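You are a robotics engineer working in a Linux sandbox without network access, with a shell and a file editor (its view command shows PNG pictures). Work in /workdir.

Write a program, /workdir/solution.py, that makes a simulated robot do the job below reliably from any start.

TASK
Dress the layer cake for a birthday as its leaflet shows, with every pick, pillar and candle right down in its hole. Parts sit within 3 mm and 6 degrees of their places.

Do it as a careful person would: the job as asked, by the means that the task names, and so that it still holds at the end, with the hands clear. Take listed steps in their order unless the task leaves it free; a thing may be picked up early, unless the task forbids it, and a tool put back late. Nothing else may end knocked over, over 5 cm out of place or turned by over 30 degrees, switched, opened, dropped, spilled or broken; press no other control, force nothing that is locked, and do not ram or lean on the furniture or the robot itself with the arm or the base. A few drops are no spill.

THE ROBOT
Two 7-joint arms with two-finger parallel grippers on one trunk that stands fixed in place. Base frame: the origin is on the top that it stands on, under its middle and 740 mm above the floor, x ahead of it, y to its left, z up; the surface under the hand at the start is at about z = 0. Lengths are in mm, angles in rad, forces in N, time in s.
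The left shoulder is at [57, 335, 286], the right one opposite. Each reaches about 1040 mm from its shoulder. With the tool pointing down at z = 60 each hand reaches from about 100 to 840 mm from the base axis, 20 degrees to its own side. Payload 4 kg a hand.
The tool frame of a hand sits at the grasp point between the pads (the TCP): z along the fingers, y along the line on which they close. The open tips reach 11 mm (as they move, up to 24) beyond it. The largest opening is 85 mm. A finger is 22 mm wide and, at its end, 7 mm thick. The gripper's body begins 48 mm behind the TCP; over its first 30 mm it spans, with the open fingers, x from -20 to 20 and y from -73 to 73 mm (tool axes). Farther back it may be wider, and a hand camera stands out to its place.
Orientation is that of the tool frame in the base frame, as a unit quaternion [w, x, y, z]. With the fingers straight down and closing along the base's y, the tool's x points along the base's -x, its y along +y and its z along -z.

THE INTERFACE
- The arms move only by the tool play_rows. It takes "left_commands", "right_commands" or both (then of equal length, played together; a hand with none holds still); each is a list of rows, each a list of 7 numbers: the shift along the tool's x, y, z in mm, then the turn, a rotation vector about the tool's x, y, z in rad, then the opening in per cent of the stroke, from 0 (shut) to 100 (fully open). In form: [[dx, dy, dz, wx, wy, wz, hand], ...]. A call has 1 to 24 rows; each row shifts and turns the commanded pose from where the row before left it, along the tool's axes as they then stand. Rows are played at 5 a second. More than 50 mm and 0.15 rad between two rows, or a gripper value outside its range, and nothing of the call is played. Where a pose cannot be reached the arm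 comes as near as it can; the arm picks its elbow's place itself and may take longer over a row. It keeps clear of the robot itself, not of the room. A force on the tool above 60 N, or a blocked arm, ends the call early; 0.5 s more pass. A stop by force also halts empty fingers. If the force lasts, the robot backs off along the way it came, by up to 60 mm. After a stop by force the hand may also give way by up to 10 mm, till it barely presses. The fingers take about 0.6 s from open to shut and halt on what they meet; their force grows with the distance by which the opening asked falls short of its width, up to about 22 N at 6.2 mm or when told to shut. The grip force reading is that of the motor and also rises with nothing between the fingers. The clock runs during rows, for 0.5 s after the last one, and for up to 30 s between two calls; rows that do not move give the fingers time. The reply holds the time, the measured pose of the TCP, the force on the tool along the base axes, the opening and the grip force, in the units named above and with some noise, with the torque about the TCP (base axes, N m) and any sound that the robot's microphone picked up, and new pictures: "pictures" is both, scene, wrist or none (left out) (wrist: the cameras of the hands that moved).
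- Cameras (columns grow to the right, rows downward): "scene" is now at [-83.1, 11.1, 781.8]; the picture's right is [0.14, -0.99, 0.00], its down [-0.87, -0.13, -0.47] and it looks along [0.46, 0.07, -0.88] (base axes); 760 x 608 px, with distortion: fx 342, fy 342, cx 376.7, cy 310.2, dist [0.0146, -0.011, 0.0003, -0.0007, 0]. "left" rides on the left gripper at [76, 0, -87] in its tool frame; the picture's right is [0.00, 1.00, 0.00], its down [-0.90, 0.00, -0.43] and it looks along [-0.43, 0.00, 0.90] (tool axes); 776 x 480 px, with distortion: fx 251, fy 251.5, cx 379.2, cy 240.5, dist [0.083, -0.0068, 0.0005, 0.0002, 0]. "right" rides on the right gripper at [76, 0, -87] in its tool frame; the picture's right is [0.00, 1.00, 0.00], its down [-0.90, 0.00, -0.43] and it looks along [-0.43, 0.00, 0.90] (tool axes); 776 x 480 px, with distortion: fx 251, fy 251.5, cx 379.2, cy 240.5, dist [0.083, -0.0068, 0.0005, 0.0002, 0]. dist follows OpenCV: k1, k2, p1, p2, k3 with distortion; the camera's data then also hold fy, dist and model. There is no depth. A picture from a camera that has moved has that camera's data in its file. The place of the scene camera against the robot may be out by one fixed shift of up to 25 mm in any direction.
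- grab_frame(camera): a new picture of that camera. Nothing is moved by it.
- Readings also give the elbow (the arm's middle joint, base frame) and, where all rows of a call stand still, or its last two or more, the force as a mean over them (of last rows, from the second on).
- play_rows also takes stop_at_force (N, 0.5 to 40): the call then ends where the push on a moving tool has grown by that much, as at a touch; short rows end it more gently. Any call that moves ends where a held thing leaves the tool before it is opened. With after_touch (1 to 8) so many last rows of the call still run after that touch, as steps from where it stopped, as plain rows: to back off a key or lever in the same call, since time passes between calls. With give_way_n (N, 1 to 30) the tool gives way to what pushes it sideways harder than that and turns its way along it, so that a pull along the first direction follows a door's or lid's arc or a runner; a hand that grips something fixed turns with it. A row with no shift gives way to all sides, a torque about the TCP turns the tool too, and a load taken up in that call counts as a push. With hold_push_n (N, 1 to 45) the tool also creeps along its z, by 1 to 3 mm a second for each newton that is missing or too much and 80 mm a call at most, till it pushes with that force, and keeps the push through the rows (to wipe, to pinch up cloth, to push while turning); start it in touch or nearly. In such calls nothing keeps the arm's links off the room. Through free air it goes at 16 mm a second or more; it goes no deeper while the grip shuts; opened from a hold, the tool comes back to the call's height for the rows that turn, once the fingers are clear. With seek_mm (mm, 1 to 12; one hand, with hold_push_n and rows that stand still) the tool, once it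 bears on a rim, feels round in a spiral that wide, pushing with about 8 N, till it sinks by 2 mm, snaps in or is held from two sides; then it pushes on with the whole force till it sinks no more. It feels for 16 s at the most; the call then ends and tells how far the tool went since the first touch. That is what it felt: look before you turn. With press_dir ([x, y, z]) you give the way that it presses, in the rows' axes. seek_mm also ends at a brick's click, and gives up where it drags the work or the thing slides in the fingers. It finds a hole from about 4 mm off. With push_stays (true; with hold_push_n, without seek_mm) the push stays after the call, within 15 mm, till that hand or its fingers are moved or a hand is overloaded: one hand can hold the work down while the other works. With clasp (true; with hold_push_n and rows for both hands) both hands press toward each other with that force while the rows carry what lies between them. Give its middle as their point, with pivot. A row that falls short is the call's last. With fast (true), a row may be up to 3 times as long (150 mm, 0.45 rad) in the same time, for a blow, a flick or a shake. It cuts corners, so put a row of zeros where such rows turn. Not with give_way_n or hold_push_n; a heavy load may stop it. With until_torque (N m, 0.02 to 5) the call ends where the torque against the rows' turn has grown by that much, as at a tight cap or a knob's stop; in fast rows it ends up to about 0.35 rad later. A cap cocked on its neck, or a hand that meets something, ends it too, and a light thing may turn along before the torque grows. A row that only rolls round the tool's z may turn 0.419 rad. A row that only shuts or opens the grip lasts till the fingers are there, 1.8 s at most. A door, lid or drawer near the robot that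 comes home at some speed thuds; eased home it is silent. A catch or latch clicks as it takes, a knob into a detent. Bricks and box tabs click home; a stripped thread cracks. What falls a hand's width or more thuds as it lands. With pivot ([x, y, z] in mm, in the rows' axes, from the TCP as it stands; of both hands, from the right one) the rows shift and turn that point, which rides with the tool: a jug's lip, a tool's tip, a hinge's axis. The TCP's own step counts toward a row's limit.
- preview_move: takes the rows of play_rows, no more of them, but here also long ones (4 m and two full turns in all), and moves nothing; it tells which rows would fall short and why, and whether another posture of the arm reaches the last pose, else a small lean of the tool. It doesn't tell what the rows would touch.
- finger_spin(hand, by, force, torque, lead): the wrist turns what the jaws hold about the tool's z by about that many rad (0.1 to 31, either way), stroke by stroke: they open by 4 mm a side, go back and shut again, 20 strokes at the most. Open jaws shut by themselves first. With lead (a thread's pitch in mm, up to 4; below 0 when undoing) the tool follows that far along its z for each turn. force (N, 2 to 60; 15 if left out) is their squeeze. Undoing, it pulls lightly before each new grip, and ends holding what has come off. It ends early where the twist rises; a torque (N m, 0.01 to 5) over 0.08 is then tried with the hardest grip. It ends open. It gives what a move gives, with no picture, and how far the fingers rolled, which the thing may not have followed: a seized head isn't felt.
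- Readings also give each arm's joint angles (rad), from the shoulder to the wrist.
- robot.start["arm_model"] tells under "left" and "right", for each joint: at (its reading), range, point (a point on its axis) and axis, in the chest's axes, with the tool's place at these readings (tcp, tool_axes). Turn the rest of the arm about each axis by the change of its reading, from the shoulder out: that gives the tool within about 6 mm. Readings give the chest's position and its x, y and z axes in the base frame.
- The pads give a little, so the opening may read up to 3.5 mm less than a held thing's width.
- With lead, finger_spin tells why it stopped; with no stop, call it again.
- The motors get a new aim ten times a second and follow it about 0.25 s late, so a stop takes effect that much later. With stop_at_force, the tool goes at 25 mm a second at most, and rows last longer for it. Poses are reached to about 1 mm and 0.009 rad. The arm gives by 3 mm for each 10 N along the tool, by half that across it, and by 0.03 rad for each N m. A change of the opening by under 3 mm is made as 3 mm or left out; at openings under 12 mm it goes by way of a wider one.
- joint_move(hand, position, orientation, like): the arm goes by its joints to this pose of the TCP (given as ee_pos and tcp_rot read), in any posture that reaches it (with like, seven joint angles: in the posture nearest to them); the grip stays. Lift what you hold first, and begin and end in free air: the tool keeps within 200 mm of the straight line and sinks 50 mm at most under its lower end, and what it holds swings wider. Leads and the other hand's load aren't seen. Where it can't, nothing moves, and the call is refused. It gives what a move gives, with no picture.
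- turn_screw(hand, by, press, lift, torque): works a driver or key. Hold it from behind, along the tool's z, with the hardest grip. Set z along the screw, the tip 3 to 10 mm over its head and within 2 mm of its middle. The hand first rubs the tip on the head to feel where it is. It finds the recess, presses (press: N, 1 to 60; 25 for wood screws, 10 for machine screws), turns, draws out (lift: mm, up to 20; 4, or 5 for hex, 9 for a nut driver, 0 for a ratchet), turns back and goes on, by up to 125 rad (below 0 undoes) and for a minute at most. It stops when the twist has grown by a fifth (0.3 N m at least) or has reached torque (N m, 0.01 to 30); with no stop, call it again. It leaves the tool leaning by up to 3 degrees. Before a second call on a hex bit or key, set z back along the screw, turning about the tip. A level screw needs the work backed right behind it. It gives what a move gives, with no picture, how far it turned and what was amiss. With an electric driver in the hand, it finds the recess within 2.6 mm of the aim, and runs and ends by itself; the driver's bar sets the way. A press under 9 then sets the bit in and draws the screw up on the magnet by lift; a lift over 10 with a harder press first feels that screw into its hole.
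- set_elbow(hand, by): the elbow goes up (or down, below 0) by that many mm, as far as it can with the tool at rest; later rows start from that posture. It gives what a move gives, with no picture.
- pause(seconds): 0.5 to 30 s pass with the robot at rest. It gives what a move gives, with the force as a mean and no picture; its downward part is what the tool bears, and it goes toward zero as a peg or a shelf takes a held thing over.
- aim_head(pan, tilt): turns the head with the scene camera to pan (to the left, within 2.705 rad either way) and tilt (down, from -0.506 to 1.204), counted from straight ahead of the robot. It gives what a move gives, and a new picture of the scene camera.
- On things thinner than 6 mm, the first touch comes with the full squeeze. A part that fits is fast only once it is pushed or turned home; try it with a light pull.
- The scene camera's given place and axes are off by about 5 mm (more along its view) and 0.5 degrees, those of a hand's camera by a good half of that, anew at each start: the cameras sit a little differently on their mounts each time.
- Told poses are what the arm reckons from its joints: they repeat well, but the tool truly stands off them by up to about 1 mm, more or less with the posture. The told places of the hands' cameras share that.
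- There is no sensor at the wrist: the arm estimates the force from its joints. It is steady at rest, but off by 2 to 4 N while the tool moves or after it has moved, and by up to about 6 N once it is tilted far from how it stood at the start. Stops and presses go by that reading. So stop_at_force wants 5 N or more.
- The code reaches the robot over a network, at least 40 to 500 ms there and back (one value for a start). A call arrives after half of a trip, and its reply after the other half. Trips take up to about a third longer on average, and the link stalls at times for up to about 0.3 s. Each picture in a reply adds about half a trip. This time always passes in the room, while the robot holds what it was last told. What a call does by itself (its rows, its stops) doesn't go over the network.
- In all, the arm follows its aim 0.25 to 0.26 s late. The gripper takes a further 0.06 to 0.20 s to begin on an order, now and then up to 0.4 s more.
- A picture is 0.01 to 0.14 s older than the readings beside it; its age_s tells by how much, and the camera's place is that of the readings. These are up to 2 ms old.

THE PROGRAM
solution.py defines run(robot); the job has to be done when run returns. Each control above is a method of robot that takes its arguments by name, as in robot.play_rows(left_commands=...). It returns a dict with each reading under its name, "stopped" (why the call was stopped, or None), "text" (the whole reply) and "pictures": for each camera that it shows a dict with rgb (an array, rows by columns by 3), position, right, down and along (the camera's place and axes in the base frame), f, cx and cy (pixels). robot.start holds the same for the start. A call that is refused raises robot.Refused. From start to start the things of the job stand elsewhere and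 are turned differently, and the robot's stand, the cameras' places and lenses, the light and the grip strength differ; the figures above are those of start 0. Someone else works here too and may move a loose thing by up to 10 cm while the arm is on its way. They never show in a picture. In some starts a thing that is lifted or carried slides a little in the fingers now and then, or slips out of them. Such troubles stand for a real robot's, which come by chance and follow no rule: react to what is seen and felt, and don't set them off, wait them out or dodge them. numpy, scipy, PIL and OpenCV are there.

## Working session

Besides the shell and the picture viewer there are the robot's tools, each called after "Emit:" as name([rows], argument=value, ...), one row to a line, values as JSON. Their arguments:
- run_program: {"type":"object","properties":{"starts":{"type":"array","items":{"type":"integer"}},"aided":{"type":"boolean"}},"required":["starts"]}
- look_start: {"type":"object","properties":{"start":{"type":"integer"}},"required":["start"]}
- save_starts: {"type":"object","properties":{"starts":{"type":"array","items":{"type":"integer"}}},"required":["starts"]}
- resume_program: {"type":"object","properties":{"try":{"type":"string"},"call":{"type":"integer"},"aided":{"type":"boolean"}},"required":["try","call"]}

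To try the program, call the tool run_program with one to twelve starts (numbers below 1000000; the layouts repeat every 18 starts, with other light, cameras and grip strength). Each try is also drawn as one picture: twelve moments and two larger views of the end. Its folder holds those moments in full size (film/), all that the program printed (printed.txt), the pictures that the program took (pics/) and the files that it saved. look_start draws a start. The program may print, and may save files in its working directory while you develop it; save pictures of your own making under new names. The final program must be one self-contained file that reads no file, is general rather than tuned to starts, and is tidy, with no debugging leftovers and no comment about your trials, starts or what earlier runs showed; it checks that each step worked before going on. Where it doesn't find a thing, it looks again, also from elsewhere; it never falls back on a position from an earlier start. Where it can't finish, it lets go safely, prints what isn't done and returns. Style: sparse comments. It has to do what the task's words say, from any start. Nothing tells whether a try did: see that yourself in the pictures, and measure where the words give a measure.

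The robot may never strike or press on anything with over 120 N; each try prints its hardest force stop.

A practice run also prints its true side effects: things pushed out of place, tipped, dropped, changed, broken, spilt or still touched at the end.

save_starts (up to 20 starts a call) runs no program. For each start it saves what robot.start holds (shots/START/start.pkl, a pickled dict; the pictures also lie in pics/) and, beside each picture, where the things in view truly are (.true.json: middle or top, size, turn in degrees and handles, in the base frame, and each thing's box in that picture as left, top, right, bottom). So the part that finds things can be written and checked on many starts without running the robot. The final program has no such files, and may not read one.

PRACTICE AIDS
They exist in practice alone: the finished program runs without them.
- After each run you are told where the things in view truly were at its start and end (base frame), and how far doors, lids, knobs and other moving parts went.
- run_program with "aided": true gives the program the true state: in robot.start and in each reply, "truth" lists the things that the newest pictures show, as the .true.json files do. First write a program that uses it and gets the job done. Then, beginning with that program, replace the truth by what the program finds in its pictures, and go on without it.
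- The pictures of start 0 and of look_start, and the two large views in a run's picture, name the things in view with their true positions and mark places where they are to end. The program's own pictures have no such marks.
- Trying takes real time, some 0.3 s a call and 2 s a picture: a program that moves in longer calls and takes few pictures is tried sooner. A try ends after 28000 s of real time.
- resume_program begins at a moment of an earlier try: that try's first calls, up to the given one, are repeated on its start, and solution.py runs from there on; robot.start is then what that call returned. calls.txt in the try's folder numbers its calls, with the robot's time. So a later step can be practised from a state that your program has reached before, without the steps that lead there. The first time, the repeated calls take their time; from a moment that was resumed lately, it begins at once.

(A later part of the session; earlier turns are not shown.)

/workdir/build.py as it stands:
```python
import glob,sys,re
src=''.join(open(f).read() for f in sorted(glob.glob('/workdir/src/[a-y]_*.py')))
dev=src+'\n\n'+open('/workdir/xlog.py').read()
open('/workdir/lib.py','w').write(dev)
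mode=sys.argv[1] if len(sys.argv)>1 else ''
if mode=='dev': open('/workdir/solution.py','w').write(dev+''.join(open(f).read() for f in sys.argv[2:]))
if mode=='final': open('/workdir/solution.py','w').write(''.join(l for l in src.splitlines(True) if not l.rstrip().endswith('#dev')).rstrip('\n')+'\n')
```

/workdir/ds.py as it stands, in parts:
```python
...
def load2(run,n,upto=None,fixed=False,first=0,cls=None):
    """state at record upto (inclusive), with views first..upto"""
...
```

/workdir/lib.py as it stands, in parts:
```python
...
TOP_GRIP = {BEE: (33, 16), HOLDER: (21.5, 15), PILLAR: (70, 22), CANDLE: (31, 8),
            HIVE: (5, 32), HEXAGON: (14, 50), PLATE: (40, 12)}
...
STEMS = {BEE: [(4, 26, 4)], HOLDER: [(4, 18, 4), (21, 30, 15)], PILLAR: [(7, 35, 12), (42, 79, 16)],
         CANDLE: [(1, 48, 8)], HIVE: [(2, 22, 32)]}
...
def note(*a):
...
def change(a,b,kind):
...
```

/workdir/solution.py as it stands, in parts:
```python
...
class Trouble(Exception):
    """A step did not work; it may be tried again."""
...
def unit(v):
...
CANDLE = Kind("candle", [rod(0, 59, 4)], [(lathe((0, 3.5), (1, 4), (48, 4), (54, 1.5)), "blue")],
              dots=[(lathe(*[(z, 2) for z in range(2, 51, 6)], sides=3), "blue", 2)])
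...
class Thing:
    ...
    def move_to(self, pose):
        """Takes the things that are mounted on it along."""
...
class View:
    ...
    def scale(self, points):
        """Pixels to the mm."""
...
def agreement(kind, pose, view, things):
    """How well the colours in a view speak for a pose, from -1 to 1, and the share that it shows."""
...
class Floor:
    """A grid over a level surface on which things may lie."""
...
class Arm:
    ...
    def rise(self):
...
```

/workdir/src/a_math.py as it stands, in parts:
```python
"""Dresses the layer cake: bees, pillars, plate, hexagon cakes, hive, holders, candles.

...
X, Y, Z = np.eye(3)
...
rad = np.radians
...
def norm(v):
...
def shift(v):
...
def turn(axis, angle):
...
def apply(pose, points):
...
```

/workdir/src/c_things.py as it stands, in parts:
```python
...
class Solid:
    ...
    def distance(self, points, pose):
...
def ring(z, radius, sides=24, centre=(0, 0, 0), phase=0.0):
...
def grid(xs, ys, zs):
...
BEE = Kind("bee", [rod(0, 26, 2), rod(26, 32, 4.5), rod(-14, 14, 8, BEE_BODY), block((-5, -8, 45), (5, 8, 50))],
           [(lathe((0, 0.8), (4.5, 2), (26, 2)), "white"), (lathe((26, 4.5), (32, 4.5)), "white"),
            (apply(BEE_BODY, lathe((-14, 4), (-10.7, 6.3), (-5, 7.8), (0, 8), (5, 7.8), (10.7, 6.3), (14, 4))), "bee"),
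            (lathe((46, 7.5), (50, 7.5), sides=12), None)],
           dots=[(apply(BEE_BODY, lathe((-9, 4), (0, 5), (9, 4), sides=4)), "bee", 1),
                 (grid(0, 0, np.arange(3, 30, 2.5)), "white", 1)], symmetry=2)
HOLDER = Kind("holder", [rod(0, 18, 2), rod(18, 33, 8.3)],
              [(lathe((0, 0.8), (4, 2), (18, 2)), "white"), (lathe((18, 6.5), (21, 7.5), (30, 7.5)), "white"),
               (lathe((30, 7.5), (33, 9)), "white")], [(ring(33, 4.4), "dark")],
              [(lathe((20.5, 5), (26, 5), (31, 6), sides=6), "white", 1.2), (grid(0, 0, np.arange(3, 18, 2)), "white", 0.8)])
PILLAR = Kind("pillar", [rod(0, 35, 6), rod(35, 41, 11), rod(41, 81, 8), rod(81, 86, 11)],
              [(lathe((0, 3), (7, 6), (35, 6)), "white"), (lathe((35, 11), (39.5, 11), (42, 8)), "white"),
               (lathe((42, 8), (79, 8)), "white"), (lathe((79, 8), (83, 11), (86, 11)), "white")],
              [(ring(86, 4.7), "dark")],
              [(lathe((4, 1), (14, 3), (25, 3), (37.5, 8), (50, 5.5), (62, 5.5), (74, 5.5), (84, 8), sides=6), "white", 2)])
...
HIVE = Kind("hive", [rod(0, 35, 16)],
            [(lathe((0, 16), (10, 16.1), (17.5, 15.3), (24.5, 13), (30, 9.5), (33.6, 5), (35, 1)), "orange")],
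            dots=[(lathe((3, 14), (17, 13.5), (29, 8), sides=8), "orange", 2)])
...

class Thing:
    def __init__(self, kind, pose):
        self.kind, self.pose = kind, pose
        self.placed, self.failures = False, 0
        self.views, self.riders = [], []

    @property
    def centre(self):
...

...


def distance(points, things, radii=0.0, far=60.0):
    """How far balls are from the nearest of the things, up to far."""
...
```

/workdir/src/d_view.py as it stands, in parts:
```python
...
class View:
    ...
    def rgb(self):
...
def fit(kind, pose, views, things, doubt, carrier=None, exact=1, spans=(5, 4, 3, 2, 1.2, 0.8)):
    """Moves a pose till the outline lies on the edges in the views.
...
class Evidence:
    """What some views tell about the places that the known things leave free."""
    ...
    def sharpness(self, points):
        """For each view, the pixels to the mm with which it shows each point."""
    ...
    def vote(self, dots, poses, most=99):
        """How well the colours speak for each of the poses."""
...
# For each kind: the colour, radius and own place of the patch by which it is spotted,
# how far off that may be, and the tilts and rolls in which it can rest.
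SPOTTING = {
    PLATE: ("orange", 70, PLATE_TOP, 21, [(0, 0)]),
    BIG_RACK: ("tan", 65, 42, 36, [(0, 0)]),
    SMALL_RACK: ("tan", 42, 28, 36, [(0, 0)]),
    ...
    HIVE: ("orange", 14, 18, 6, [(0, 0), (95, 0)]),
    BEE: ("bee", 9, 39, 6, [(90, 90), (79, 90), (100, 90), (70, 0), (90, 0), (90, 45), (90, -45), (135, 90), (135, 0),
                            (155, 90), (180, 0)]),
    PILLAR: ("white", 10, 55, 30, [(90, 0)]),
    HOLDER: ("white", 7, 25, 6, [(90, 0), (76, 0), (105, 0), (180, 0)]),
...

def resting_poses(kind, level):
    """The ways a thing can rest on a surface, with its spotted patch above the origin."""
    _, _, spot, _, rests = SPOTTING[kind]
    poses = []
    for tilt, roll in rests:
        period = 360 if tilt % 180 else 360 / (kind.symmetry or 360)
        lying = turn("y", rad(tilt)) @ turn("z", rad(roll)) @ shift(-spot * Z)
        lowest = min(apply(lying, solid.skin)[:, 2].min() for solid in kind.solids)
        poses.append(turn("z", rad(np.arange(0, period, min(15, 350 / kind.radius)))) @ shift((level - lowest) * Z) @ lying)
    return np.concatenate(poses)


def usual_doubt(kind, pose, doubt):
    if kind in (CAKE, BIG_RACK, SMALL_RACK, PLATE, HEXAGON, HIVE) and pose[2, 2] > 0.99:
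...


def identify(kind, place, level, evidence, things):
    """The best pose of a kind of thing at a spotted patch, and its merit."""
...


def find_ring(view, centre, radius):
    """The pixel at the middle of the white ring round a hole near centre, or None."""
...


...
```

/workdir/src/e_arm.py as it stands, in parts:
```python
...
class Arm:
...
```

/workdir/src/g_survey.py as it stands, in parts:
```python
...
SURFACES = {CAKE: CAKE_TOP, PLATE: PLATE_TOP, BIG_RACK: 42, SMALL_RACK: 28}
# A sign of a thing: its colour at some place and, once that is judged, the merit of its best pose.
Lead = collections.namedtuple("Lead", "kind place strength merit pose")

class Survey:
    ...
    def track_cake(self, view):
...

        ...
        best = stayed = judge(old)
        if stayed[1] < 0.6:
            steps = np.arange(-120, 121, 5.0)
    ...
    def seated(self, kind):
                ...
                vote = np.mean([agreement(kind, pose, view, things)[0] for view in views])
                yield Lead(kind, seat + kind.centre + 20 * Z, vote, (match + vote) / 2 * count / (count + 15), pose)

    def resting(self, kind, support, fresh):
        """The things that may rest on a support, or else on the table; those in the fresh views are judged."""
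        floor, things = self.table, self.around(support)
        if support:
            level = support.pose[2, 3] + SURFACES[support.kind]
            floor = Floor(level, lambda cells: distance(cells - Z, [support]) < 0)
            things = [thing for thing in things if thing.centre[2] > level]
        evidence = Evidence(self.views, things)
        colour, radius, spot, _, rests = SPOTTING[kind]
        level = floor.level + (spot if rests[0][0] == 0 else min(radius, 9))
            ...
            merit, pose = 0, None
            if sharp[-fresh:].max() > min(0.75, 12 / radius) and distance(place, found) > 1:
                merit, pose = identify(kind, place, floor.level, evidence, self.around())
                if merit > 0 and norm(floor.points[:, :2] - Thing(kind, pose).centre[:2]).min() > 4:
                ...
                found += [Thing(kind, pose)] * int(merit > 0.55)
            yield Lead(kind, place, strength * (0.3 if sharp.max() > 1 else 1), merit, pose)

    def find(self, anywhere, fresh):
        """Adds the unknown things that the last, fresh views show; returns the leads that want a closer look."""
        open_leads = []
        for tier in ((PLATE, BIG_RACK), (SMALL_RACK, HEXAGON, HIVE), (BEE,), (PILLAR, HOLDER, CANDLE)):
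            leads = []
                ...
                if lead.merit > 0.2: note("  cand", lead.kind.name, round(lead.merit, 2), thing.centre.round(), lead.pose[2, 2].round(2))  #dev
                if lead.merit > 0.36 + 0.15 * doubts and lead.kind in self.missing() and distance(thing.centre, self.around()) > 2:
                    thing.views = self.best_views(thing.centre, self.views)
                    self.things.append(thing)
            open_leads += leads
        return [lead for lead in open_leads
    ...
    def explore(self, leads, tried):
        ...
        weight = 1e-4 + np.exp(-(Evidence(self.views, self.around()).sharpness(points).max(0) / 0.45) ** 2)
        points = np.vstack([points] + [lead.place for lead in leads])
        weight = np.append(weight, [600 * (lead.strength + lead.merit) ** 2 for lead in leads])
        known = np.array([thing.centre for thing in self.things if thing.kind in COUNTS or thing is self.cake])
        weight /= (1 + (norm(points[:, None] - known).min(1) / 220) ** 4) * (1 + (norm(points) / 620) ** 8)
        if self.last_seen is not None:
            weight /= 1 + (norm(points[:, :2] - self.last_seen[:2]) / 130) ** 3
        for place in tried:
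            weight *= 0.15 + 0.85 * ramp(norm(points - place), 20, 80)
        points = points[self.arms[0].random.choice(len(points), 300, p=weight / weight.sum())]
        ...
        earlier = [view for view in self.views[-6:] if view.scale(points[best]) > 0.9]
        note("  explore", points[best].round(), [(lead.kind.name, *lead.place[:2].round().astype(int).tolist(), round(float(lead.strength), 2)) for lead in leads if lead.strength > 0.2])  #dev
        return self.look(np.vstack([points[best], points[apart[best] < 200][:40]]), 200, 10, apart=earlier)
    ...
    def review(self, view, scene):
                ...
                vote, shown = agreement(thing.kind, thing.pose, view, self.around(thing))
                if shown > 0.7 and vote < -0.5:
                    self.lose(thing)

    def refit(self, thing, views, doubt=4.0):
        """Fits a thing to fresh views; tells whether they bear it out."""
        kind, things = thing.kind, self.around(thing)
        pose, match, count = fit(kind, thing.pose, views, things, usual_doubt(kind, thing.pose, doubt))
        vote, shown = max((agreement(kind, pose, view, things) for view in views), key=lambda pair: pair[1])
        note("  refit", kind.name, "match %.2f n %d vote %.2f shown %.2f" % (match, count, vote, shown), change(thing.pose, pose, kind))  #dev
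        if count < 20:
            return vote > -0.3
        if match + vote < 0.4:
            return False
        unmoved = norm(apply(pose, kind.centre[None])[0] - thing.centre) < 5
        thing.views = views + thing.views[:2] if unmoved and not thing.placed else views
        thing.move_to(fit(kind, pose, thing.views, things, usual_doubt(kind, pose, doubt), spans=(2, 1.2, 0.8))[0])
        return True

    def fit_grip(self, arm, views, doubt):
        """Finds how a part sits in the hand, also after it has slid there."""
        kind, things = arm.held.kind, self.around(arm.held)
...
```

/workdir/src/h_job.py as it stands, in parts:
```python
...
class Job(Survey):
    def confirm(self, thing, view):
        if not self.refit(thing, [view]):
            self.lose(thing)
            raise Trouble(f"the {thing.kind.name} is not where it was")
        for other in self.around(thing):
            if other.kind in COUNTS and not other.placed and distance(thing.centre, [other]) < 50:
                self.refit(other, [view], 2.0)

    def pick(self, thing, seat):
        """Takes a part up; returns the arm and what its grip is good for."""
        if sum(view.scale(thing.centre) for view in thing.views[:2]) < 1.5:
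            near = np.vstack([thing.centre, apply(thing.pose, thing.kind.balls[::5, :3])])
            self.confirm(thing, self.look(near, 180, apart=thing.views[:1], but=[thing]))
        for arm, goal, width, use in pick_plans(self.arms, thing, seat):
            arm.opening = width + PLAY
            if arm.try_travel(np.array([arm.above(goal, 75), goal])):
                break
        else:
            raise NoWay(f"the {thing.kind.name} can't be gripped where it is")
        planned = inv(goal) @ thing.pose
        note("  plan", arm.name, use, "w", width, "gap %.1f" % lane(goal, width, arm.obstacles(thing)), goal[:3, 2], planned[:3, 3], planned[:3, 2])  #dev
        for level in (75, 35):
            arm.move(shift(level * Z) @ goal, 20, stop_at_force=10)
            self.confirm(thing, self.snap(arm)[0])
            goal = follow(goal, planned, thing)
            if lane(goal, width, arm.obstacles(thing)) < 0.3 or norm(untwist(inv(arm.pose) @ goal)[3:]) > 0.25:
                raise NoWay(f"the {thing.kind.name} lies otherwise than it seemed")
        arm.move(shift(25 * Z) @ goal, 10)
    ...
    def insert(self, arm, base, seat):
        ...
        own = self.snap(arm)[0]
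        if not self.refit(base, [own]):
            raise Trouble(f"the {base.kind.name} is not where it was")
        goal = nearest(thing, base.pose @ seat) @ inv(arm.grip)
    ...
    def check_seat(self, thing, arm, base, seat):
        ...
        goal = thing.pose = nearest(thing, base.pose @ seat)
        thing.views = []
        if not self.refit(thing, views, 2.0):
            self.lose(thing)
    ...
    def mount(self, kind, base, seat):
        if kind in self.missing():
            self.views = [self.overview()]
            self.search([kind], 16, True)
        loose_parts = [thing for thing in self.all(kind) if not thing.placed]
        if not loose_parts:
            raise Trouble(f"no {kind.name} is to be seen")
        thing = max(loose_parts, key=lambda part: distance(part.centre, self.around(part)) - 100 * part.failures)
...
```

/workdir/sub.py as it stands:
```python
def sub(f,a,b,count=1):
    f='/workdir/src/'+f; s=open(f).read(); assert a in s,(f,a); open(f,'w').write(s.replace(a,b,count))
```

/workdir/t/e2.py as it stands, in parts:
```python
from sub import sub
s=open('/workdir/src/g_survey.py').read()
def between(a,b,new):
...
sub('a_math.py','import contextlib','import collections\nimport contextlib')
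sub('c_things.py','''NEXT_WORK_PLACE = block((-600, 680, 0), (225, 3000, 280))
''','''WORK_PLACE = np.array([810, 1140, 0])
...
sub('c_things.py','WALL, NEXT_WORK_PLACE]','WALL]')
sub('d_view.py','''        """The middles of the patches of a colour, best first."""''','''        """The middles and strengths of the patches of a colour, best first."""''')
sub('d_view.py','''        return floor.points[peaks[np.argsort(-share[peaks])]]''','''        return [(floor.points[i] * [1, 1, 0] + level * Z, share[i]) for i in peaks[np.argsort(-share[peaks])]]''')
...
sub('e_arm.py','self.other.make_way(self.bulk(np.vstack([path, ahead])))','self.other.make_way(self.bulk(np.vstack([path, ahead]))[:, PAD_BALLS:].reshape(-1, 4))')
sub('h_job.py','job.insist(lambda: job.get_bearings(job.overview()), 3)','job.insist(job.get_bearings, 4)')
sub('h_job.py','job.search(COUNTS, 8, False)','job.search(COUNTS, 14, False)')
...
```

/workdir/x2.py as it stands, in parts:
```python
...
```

View /workdir/v/a.png

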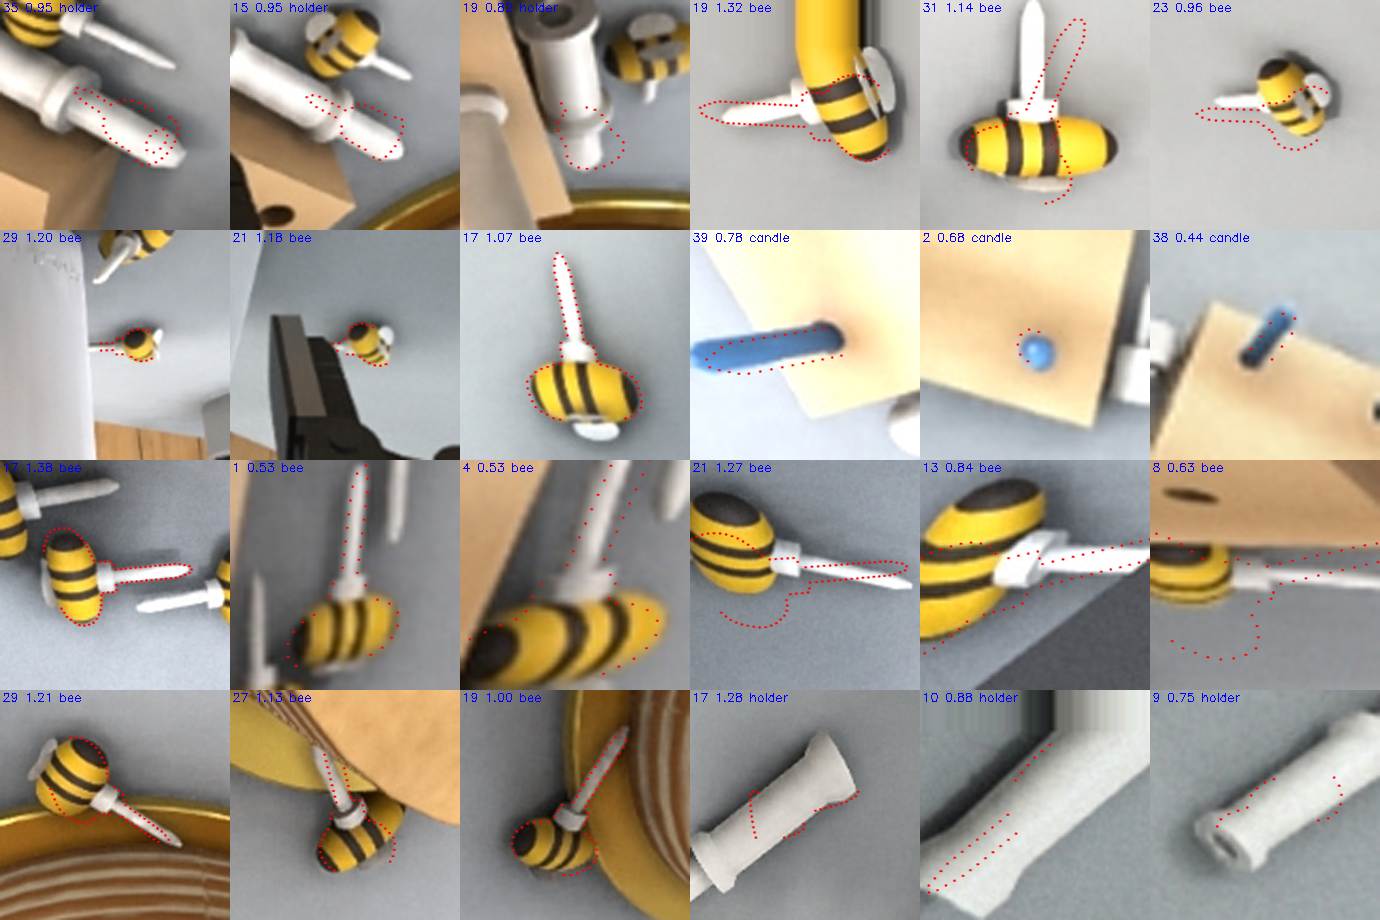

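```bash
cd /workdir; cat > t/e3.py <<'EOF'
from sub import sub
def between(f,a,b,new):
    f='/workdir/src/'+f; s=open(f).read(); i=s.index(a); j=s.index(b,i); open(f,'w').write(s[:i]+new+s[j:])
between('d_view.py','def identify(','def find_ring','''def identify(kind, place, level, evidence, things, guesses=()):
    """The merit and the best pose of a kind of thing at a spotted patch."""
    _, radius, spot, window, _ = SPOTTING[kind]
    steps = np.linspace(-window, window, min(2 * window // 3 + 1, 13))
    rests, rarity = resting_poses(kind, level)
    poses = (shift(grid(steps, steps, 0) + place * [1, 1, 0])[:, None] @ rests).reshape(-1, 4, 4)
    votes = evidence.vote(kind.dots, poses, 3) - np.resize(rarity, len(poses))
    guesses = list(guesses)
    for _ in range(8 if kind is BEE else 3):
        pose = poses[votes.argmax()]
        guesses += [pose] * int(votes.max() > 0.05)
        rolled = (np.abs(poses[:, :3, 0] @ pose[:3, 0]) < 0.85) & (kind is BEE)
        votes[(norm(poses[:, :3, 2] - pose[:3, 2]) < 0.4) & ~rolled] = -1
    sharp = evidence.sharpness(place * [1, 1, 0] + ring(level + min(radius, spot), radius, 8)).mean(1)
    views = [evidence.views[i] for i in np.argsort(-sharp)[:4] if sharp[i] > 0.4 * sharp.max()]
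    best = (0, None)
    for pose in guesses:
        pose, match, count = fit(kind, pose, views, things, usual_doubt(kind, pose, 4))
        merit = (match + evidence.vote(kind.dots, pose[None], 3)[0]) / 2 * count / (count + 15)
        best = max(best, (merit, pose), key=lambda pair: pair[0])
        if merit > 0.72:
            break
    return best


''')
between('d_view.py','def resting_poses(','def usual_doubt','''def resting_poses(kind, level):
    """The ways a thing can rest on a surface, with its spotted patch above the origin, and how rare each is."""
    _, _, spot, _, rests = SPOTTING[kind]
    poses = []
    for tilt, roll in rests:
        period = 360 if tilt % 180 else 360 / (kind.symmetry or 360)
        lying = turn("y", rad(tilt)) @ turn("z", rad(roll)) @ shift(-spot * Z)
        lowest = min(apply(lying, points)[:, 2].min() for points, _ in kind.hulls) if tilt else -spot
        poses.append(turn("z", rad(np.arange(0, period, min(15, 350 / kind.radius)))) @ shift((level - lowest) * Z) @ lying)
    return np.concatenate(poses), np.repeat(0.02 * np.arange(len(poses)), [len(turns) for turns in poses])


''')
between('d_view.py','    BEE: ("bee"','    PILLAR: ("white"','''    BEE: ("bee", 9, 39, 6, [(90, 90), (79, 90), (135, 90), (70, 0), (180, 0), (90, 0), (135, 0), (90, 45), (90, -45)]),
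''')
sub('d_view.py','in which it can rest.','in which it can rest, the usual ones first.')
sub('c_things.py','''(grid(0, 0, np.arange(3, 18, 2)), "white", 0.8)])''','''(grid(0, 0, np.arange(3, 18, 2)), "white", 0.8),
               (grid(0, 0, (-10, -6, 42, 46)), "white", -0.8)])''')
sub('c_things.py','''        self.placed, self.failures = False, 0
''','''        self.placed, self.failures = False, 0
        self.level, self.merit = None, 0
''')
sub('c_things.py','''class Thing:
''','''class Thing:
    """level is the height of what a loose thing rests on, and merit tells how sure its pose is."""

''')
sub('g_survey.py','"kind place strength merit pose"','"kind place strength merit pose level"')
sub('g_survey.py','count / (count + 15), pose)','count / (count + 15), pose, None)')
sub('g_survey.py','else 1), merit, pose)','else 1), merit, pose, floor.level)')
sub('g_survey.py','min(0.75, 12 / radius)','min(0.75, 9 / radius)')
between('g_survey.py','                if lead.merit > 0.36','            open_leads += leads','''                if lead.merit > 0.36 + 0.15 * doubts and lead.kind in self.missing() and not self.clashes(thing):
                    thing.level, thing.merit = lead.level, lead.merit
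                    thing.views = self.best_views(thing.centre, self.views)
                    self.things.append(thing)
''')
sub('g_survey.py','''    def find(self, anywhere, fresh):''','''    def clashes(self, thing):
        skin = apply(thing.pose, thing.kind.balls[:, :3])
        others = [other for other in self.around(thing) if distance(thing.centre, [other]) > -2 or thing.level is not None]
        return distance(thing.centre, self.around(thing)) < 2 or (distance(skin, others) < -1).mean() > 0.25

    def find(self, anywhere, fresh):''')
sub('g_survey.py','''        others = [other for other in self.around(thing) if distance(thing.centre, [other]) > -2 or thing.level is not None]
''','''        others = [other for other in self.around(thing) if other.kind not in SURFACES]
''')
sub('g_survey.py','''        points = np.vstack([points] + [lead.place for lead in leads])
''','''        if self.last_seen is not None:
            weight *= 0.05 + 2 / (1 + (norm(points[:, :2] - self.last_seen[:2]) / 130) ** 3)
        points = np.vstack([points] + [lead.place for lead in leads])
''')
sub('g_survey.py','''        if self.last_seen is not None:
            weight /= 1 + (norm(points[:, :2] - self.last_seen[:2]) / 130) ** 3
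''','')
sub('g_survey.py','''[(lead.kind.name, *lead.place[:2].round().astype(int).tolist(), round(float(lead.strength), 2)) for lead in leads if lead.strength > 0.2])''','''[kind.name for kind in self.missing()])''')
between('g_survey.py','''                if shown > 0.7 and vote < -0.5:''','    def refit(','''                if shown > 0.7 and vote < -0.8 + 0.6 * (thing.kind is HOLDER):
                    self.lose(thing)
                elif shown > 0.5 and thing.merit < SURE and not self.reconsider(thing, view):
                    self.things.remove(thing)

    def reconsider(self, thing, view):
        """Tries all the ways in which a part may lie, with one more view; tells whether it is there."""
        if thing.level is None or thing.kind not in STEMS:
            return True
        things, views = self.around(thing), [view] + thing.views[:3]
        spot = apply(thing.pose, SPOTTING[thing.kind][2] * Z[None])[0]
        merit, pose = identify(thing.kind, spot, thing.level, Evidence(views, things), things, [thing.pose])
        note("  anew", thing.kind.name, thing.centre.round(), "%.2f -> %.2f" % (thing.merit, merit), change(thing.pose, pose, thing.kind) if merit else "")  #dev
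        if merit > 0.28:
            thing.pose, thing.merit, thing.views = pose, merit, self.best_views(spot, views)
        return merit > 0.28

''')
sub('g_survey.py','# A sign of a thing','SURE = 0.65\n# A sign of a thing')
sub('g_survey.py','if stayed[1] < 0.6:','if stayed[1] < 0.42:')
EOF
python t/e3.py; python build.py dev x2.py; cd t; cat > f3.py <<'EOF'
import sys; import ds; from ds import *
import time
run=sys.argv[1]
for n in map(int,sys.argv[2:]):
    log=[]; lib.note=lambda *a: log.append(' '.join(map(str,a)))
    S=load2(run,n,None,True); S.views=[v for i,v in enumerate(S.views) if i>2 and (v.camera.name!='scene' or i<15)]
    T={}
    for d in S.D:
        for t in d['truth'] or []: T[t['name'],*t['centre']]=t
    S.table=S.find_table(S.views); t=time.time(); S.find(False,len(S.views)); print(n,n%18,len(S.views),round(time.time()-t),[k.name for k in S.missing()],'merits',' '.join('%s%.2f'%(t.kind.name[:2],t.merit) for t in S.things if t.kind in COUNTS),flush=True)
    for x in S.things:
        if x.kind in TOP_GRIP and x.kind is not HIVE:
            c=[t for t in T.values() if t['name'].split()[-1]==x.kind.name.split()[-1] and t['name']!='layer cake']
            t=min(c,key=lambda t:norm(x.centre-t['centre'])); e=t['centre']-x.centre; tl=np.degrees(np.arccos(x.pose[2,2].clip(-1,1)))
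            if norm(e)>3.5 or abs(tl-t['tilt'])>8: print('    ',x.kind.name,x.centre.round(),'%.2f'%x.merit,e.round(1),round(tl),t['tilt'])
    if S.missing(): print('\n'.join(l for l in log if any('cand '+k.name in l for k in S.missing())))
    lib.View.rgb.fget.cache_clear()
EOF
export OPENBLAS_NUM_THREADS=1; (python f3.py 012 72 73 74 > o1.txt 2>&1 &  python f3.py 012 75 76 77 > o2.txt 2>&1; wait); cat o1.txt o2.txt
```

```text
72 0 17 9 ['bee', 'holder'] merits pl0.62 ra0.60 hi0.79 he0.72 he0.68 he0.63 ra0.52 be0.64 be0.56 be0.52 be0.51 be0.44 pi0.79 ca0.73 pi0.72 ca0.69 ca0.67 ho0.56 ho0.49 pi0.41
     bee [ 57. 136.   8.] 0.64 [118.6 -34.1  -0.5] 91 90
     bee [349. 470.   8.] 0.52 [-101.1   53.9    0.3] 90 90
     bee [169.  22.  10.] 0.51 [ 7.3 80.5 -1.8] 73 90
     bee [175. 412.   7.] 0.44 [ 73.1 111.7   0.6] 90 90
  cand bee 0.64 [ 57. 136.   8.] -0.02
  cand bee 0.56 [248. 526.   7.] -0.03
  cand bee 0.52 [349. 470.   8.] -0.0
  cand bee 0.51 [169.  22.  10.] 0.29
  cand bee 0.44 [175. 412.   7.] -0.01
  cand holder 0.56 [ 202. -347.    9.] -0.0
  cand holder 0.52 [397. 253.  10.] 0.06
  cand holder 0.51 [388. 266.  10.] -0.06
  cand holder 0.49 [257. 493.   9.] 0.04
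  cand holder 0.49 [ 244. -297.    8.] -0.02
  cand holder 0.45 [372. 287.   9.] 0.04
  cand holder 0.44 [255. 489.  13.] -0.16
  cand holder 0.44 [388. 268.  10.] 0.03
  cand holder 0.38 [302. 472.  13.] -0.3
73 1 17 9 [] merits pl0.64 ra0.63 he0.67 he0.65 he0.65 hi0.63 ra0.46 be0.68 be0.68 be0.64 be0.63 be0.62 be0.47 pi0.75 ca0.73 ho0.71 ho0.66 ca0.65 ca0.62 pi0.54 ho0.46 pi0.43
     bee [166. 179.   8.] 0.68 [-17.8  70.   11.4] 91 135
     bee [ 99. 247.   8.] 0.64 [49.4  1.5 11. ] 89 135
     bee [149. 247.  22.] 0.47 [-1.5  1.7 -3.5] 138 135
     pillar [358. 388.  50.] 0.43 [ 1.1 -4.1  0.2] 0 0
74 2 20 10 [] merits pl0.69 ra0.58 hi0.79 he0.72 he0.67 he0.67 ra0.65 be0.66 be0.64 be0.55 be0.54 be0.49 be0.47 pi0.83 ca0.72 ho0.71 pi0.71 pi0.71 ho0.69 ho0.65 ca0.65 ca0.63
     bee [419. 375.   7.] 0.64 [-65.2 -19.7  -0.8] 92 79
     bee [353. 356.   8.] 0.54 [ 0.7 -0.6 -1.7] 90 79
     bee [210. 259.  12.] 0.47 [  0.1 -73.3  -4. ] 68 90
75 3 17 8 [] merits pl0.76 ra0.60 hi0.70 he0.70 ra0.64 he0.61 he0.58 be0.63 be0.62 be0.60 be0.58 be0.56 be0.52 ho0.75 pi0.74 ca0.71 ca0.64 pi0.63 ca0.61 pi0.60 ho0.56 ho0.54
     bee [328. 314.   7.] 0.52 [-1.5  0.6 -1.3] 92 79
     holder [ 368. -412.    7.] 0.54 [-0.4 -0.5  0.9] 74 90
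76 4 18 9 [] merits pl0.62 ra0.52 he0.70 he0.69 hi0.57 he0.54 ra0.45 be0.70 be0.68 be0.67 be0.63 be0.60 be0.59 pi0.80 ca0.70 pi0.68 ho0.59 ho0.59 ca0.57 ho0.54 pi0.49 ca0.41
     bee [515.  78.  13.] 0.70 [-1.5  0.9 -4.6] 93 90
     bee [199. 456.   8.] 0.60 [ 0.6  1.2 -1.5] 90 79
     holder [ 504. -145.   11.] 0.59 [-0.9 -0.3 -2.9] 99 90
77 5 26 12 ['rack', 'holder', 'candle'] merits ra0.61 pl0.51 he0.75 he0.68 hi0.65 he0.53 be0.71 be0.71 be0.63 be0.59 be0.49 be0.42 pi0.78 ho0.48 pi0.45 ho0.45 pi0.41
     holder [342. 233.  13.] 0.48 [ -30.8 -346.2   -3.6] 99 97
     holder [336. 175.  13.] 0.45 [ -24.6 -287.9   -4.3] 101 97
     pillar [337. 202.  12.] 0.41 [-0.8  7.5 -1.2] 91 91
  cand rack 0.61 [255. 265.  20.] 1.0
  cand rack 0.28 [ 297. -249.   14.] 1.0
  cand holder 0.52 [327. 400.  10.] 0.07
  cand holder 0.51 [338. 399.   9.] 0.05
  cand holder 0.48 [342. 233.  13.] -0.15
  cand holder 0.45 [336. 175.  13.] -0.19
  cand holder 0.29 [ 294. -216.    9.] -0.02
  cand holder 0.29 [ 284. -268.    6.] 0.14
  cand holder 0.29 [ 291. -238.    9.] -0.04
```

```bash
cd /workdir; cat >> sub.py <<'EOF'

def between(f,a,b,new):
    f='/workdir/src/'+f; s=open(f).read(); i=s.index(a); j=s.index(b,i); open(f,'w').write(s[:i]+new+s[j:])
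EOF
cat > t/e4.py <<'EOF'
from sub import *
sub('g_survey.py','(BEE,), (PILLAR, HOLDER, CANDLE))','(BEE,), (PILLAR,), (HOLDER, CANDLE))')
sub('g_survey.py','''        floor, things = self.table, self.around(support)
        if support:
            level = support.pose[2, 3] + SURFACES[support.kind]
            floor = Floor(level, lambda cells: distance(cells - Z, [support]) < 0)
            things = [thing for thing in things if thing.centre[2] > level]
        evidence = Evidence(self.views, things)
''','''        floor, things = self.table, self.rivals(kind)
        if support:
            floor = Floor(support.pose[2, 3] + SURFACES[support.kind], lambda cells: distance(cells - Z, [support]) < 0)
        evidence = Evidence(self.views, [thing for thing in things if thing.centre[2] > floor.level or not support])
''')
sub('g_survey.py','floor.level, evidence, self.around())','floor.level, evidence, things)')
between('g_survey.py','    def clashes(','    def find(','''    def rivals(self, kind):
        """The things whose room a new one can't have; a holder gives way, as it may be a pillar's end."""
        return [thing for thing in self.around() if kind is not PILLAR or thing.kind is not HOLDER]

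    def clashes(self, thing):
        others = [other for other in self.rivals(thing.kind) if other is not thing]
        inside = distance(apply(thing.pose, thing.kind.balls[:, :3]), [t for t in others if t.kind not in SURFACES]) < -1
        return distance(thing.centre, others) < 2 or inside.mean() > 0.25

''')
sub('g_survey.py','''            open_leads += leads
''','''            open_leads += leads
            self.things[:] = [t for t in self.things if t.kind is not HOLDER or t.placed or not self.clashes(t)]
''')
sub('g_survey.py','''        things, views = self.around(thing), [view] + thing.views[:3]
''','''        things = self.around(thing)
        views = [view] + thing.views[:3] * int(agreement(thing.kind, thing.pose, view, things)[0] > -0.3)
''')
between('g_survey.py','    def refit(','    def fit_grip','''    def refit(self, thing, views, doubt=4.0):
        """Fits a thing to fresh views; tells whether they bear it out."""
        kind, things = thing.kind, self.around(thing)
        pose, match, count = fit(kind, thing.pose, views, things, usual_doubt(kind, thing.pose, doubt))
        vote, shown = max((agreement(kind, pose, view, things) for view in views), key=lambda pair: pair[1])
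        note("  refit", kind.name, "match %.2f n %d vote %.2f shown %.2f" % (match, count, vote, shown), change(thing.pose, pose, kind))  #dev
        if count < 20:
            return vote > -0.3
        thing.merit = (match + vote) / 2
        if match < 0.3 or thing.merit < 0.2:
            return False
        unmoved = norm(Thing(kind, pose).centre - thing.centre) < 5
        thing.views = views + thing.views[:2] if unmoved and not thing.placed else views
        thing.move_to(fit(kind, pose, thing.views, things, usual_doubt(kind, pose, doubt), spans=(2, 1.2, 0.8))[0])
        return True

''')
between('h_job.py','    def confirm(','        for arm, goal, width, use','''    def confirm(self, thing, view):
        """Measures a loose part and its neighbours anew."""
        there = self.refit(thing, [view])
        if thing.merit < SURE - 0.1 and thing.level is not None and thing.kind in STEMS:
            there = self.reconsider(thing, view)
        if not there:
            self.lose(thing)
            raise Trouble(f"the {thing.kind.name} is not where it was")
        for other in self.around(thing):
            if other.kind in COUNTS and not other.placed and distance(thing.centre, [other]) < 50:
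                self.refit(other, [view], 2.0)

    def inspect(self, thing):
        """Looks at a part till it has been seen well from two sides."""
        for _ in range(2):
            close = [view for view in thing.views if view.scale(thing.centre) > 0.9]
            ways = np.array([unit(view.eye - thing.centre) for view in close]).reshape(-1, 3)
            if close and (thing.kind not in STEMS or thing.merit > SURE - 0.1 and (ways @ ways.T).min() < 0.92):
                return
            near = np.vstack([thing.centre, apply(thing.pose, thing.kind.balls[::5, :3])])
            self.confirm(thing, self.look(near, 170, 25, apart=close, but=[thing]))

    def pick(self, thing, seat):
        """Takes a part up; returns the arm and what its grip is good for."""
        with contextlib.suppress(NoWay):
            self.inspect(thing)
''')
sub('h_job.py','''        if not self.refit(base, [own]):
            raise''','''        if not self.refit(base, [own]):
            raise''')
sub('h_job.py','''        if kind in self.missing():
            self.views = [self.overview()]
            self.search([kind], 16, True)
''','''        self.views = [self.overview()]
        self.track_cake(self.views[0])
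        if kind in self.missing():
            self.search([kind], 16, True)
''')
sub('h_job.py','''                thing.views = []
                return arm.rise()''','''                thing.views, thing.level, thing.merit = [], 0, 0
                return arm.rise()''')
EOF
python t/e4.py; python build.py; cd t; python f3.py 012 77; cd ..; python build.py dev x3.py; cp solution.py /tmp/s3.py; cat x3.py
```

```text
77 5 26 12 ['rack', 'holder', 'candle'] merits ra0.61 pl0.51 he0.75 he0.68 hi0.65 he0.53 be0.71 be0.71 be0.63 be0.59 be0.49 be0.42 pi0.78 pi0.45 pi0.41
     pillar [337. 202.  12.] 0.41 [-0.8  7.5 -1.2] 91 91
  cand rack 0.61 [255. 265.  20.] 1.0
  cand rack 0.28 [ 297. -249.   14.] 1.0
  cand holder 0.29 [ 294. -216.    9.] -0.02
  cand holder 0.29 [ 284. -268.    6.] 0.14
  cand holder 0.29 [ 291. -238.    9.] -0.04
STEPS=STEPS[1:]
def press_home(self,arm,goal,depth):
    level=arm.feel(goal,np.arange(depth+3.2,-5,-0.8)); self.snap(arm,arm.other)
    return level is None or level<depth-3
Job.press_home=press_home
```

Emit:
run_program(starts=[90,87], aided=true)

```text
start 90: the program crashed; ended at 1133 s after 714 calls; force stops 1, the hardest at 73 N; side effects: party hive is still touched; picture: runs/013_start90/film.png
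truly, at the start (base frame, mm): layer cake middle [335.0, 60.0, 39.0], turned -90.0 degrees; cake pillar middle [282.0, 478.0, 11.0], turned -116.0 degrees; cake pillar middle [307.0, 314.0, 50.0], turned -94.0 degrees; cake pillar middle [387.0, 270.0, 11.0], turned 38.0 degrees; honeycomb plate middle [560.0, 385.0, 37.0], turned -119.0 degrees; hexagon cake middle [262.0, -119.0, 18.0], turned -102.0 degrees; candle holder middle [244.0, -297.0, 8.0], turned 180.0 degrees; birthday candle middle [436.0, -117.0, 36.0], turned -100.0 degrees; hexagon cake middle [146.0, -93.0, 18.0], turned -114.0 degrees; candle holder middle [409.0, -283.0, 8.0], turned -93.0 degrees; birthday candle middle [427.0, -166.0, 36.0], turned -100.0 degrees; hexagon cake middle [164.0, -220.0, 18.0], turned 29.0 degrees; candle holder middle [202.0, -346.0, 8.0], turned 116.0 degrees; birthday candle middle [418.0, -215.0, 36.0], turned -100.0 degrees; sugar bee middle [176.0, 102.0, 8.0], turned -122.0 degrees; sugar bee middle [248.0, 524.0, 8.0], turned -68.0 degrees
truly, at the end (base frame, mm): 
Traceback (most recent call last):
  File "solution.py", line 1864, in run
    job.insist(lambda: job.mount(kind, base, seat), 8)
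    ~~~~~~~~~~^^^^^^^^^^^^^^^^^^^^^^^^^^^^^^^^^^^^^^^^
  File "solution.py", line 1829, in insist
    return action()
  File "solution.py", line 1864, in <lambda>
    job.insist(lambda: job.mount(kind, base, seat), 8)
                       ~~~~~~~~~^^^^^^^^^^^^^^^^^^
  File "solution.py", line 1822, in mount
    arm = self.hand_over(arm)
  File "solution.py", line 1672, in hand_over
    for give, take in meetings(giver, taker, grips(), self.cake):
                      ~~~~~~~~^^^^^^^^^^^^^^^^^^^^^^^^^^^^^^^^^^
  File "solution.py", line 1220, in meetings
    gives, takes = parts @ inv(giver.grip), parts @ grips[giver.random.integers(len(grips), size=count)]
                                                          ~~~~~~~~~~~~~~~~~~~~~^^^^^^^^^^^^^^^^^^^^^^^^
  File "numpy/random/_generator.pyx", line 677, in numpy.random._generator.Generator.integers
  File "numpy/random/_bounded_integers.pyx", line 1334, in numpy.random._bounded_integers._rand_int64
ValueError: high <= 0

start 87: the program ran to its end; ended at 1894 s after 1056 calls; force stops 0; side effects: none; picture: runs/013_start87/film.png
truly, at the start (base frame, mm): layer cake middle [335.0, 110.0, 39.0], turned -90.0 degrees; cake pillar middle [286.0, 423.0, 11.0], turned -156.0 degrees; cake pillar middle [269.0, 341.0, 50.0], turned -82.0 degrees; cake pillar middle [474.0, 289.0, 11.0], turned -7.0 degrees; honeycomb plate middle [557.0, 436.0, 37.0], turned 88.0 degrees; hexagon cake middle [226.0, -76.0, 18.0], turned -72.0 degrees; candle holder middle [499.0, -181.0, 8.0], turned -89.0 degrees; birthday candle middle [369.0, -61.0, 36.0], turned -95.0 degrees; hexagon cake middle [217.0, -176.0, 18.0], turned -157.0 degrees; candle holder middle [396.0, -49.0, 8.0], turned 158.0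 degrees; birthday candle middle [365.0, -111.0, 36.0], turned -95.0 degrees; hexagon cake middle [285.0, -270.0, 18.0], turned -58.0 degrees; candle holder middle [399.0, -253.0, 8.0], turned -48.0 degrees; birthday candle middle [361.0, -161.0, 36.0], turned -95.0 degrees; sugar bee middle [423.0, 302.0, 8.0], turned 90.0 degrees; sugar bee middle [464.0, 138.0, 8.0], turned 171.0 degrees
truly, at the end (base frame, mm): layer cake middle [334.0, 110.0, 39.0], turned -90.0 degrees; honeycomb plate middle [334.0, 111.0, 157.0], turned 31.0 degrees; hexagon cake middle [356.0, 75.0, 152.0], turned 29.0 degrees; candle holder middle [499.0, -181.0, 8.0], turned -89.0 degrees; hexagon cake middle [355.0, 147.0, 155.0], turned -90.0 degrees; hexagon cake middle [294.0, 110.0, 152.0], turned 91.0 degrees; candle holder middle [399.0, -253.0, 8.0], turned -48.0 degrees; birthday candle middle [361.0, -161.0, 36.0], turned -95.0 degrees; sugar bee middle [186.0, 508.0, 8.0], turned -68.0 degrees; sugar bee middle [200.0, 531.0, 8.0], turned -89.0 degrees; sugar bee middle [423.0, 302.0, 8.0], turned 90.0 degrees; sugar bee middle [412.0, 371.0, 9.0], turned -121.0 degrees; sugar beehive middle [335.0, 111.0, 196.0], turned 178.0 degrees; blue disc middle [249.0, 700.0, 16.0], turned -90.0 degrees; red disc middle [323.0, 700.0, 16.0], turned -90.0 degrees; ribbed drainer middle [360.0, 700.0, 7.0], turned -90.0 degrees
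Not done: hive, holder, candle (no hive is to be seen).
```

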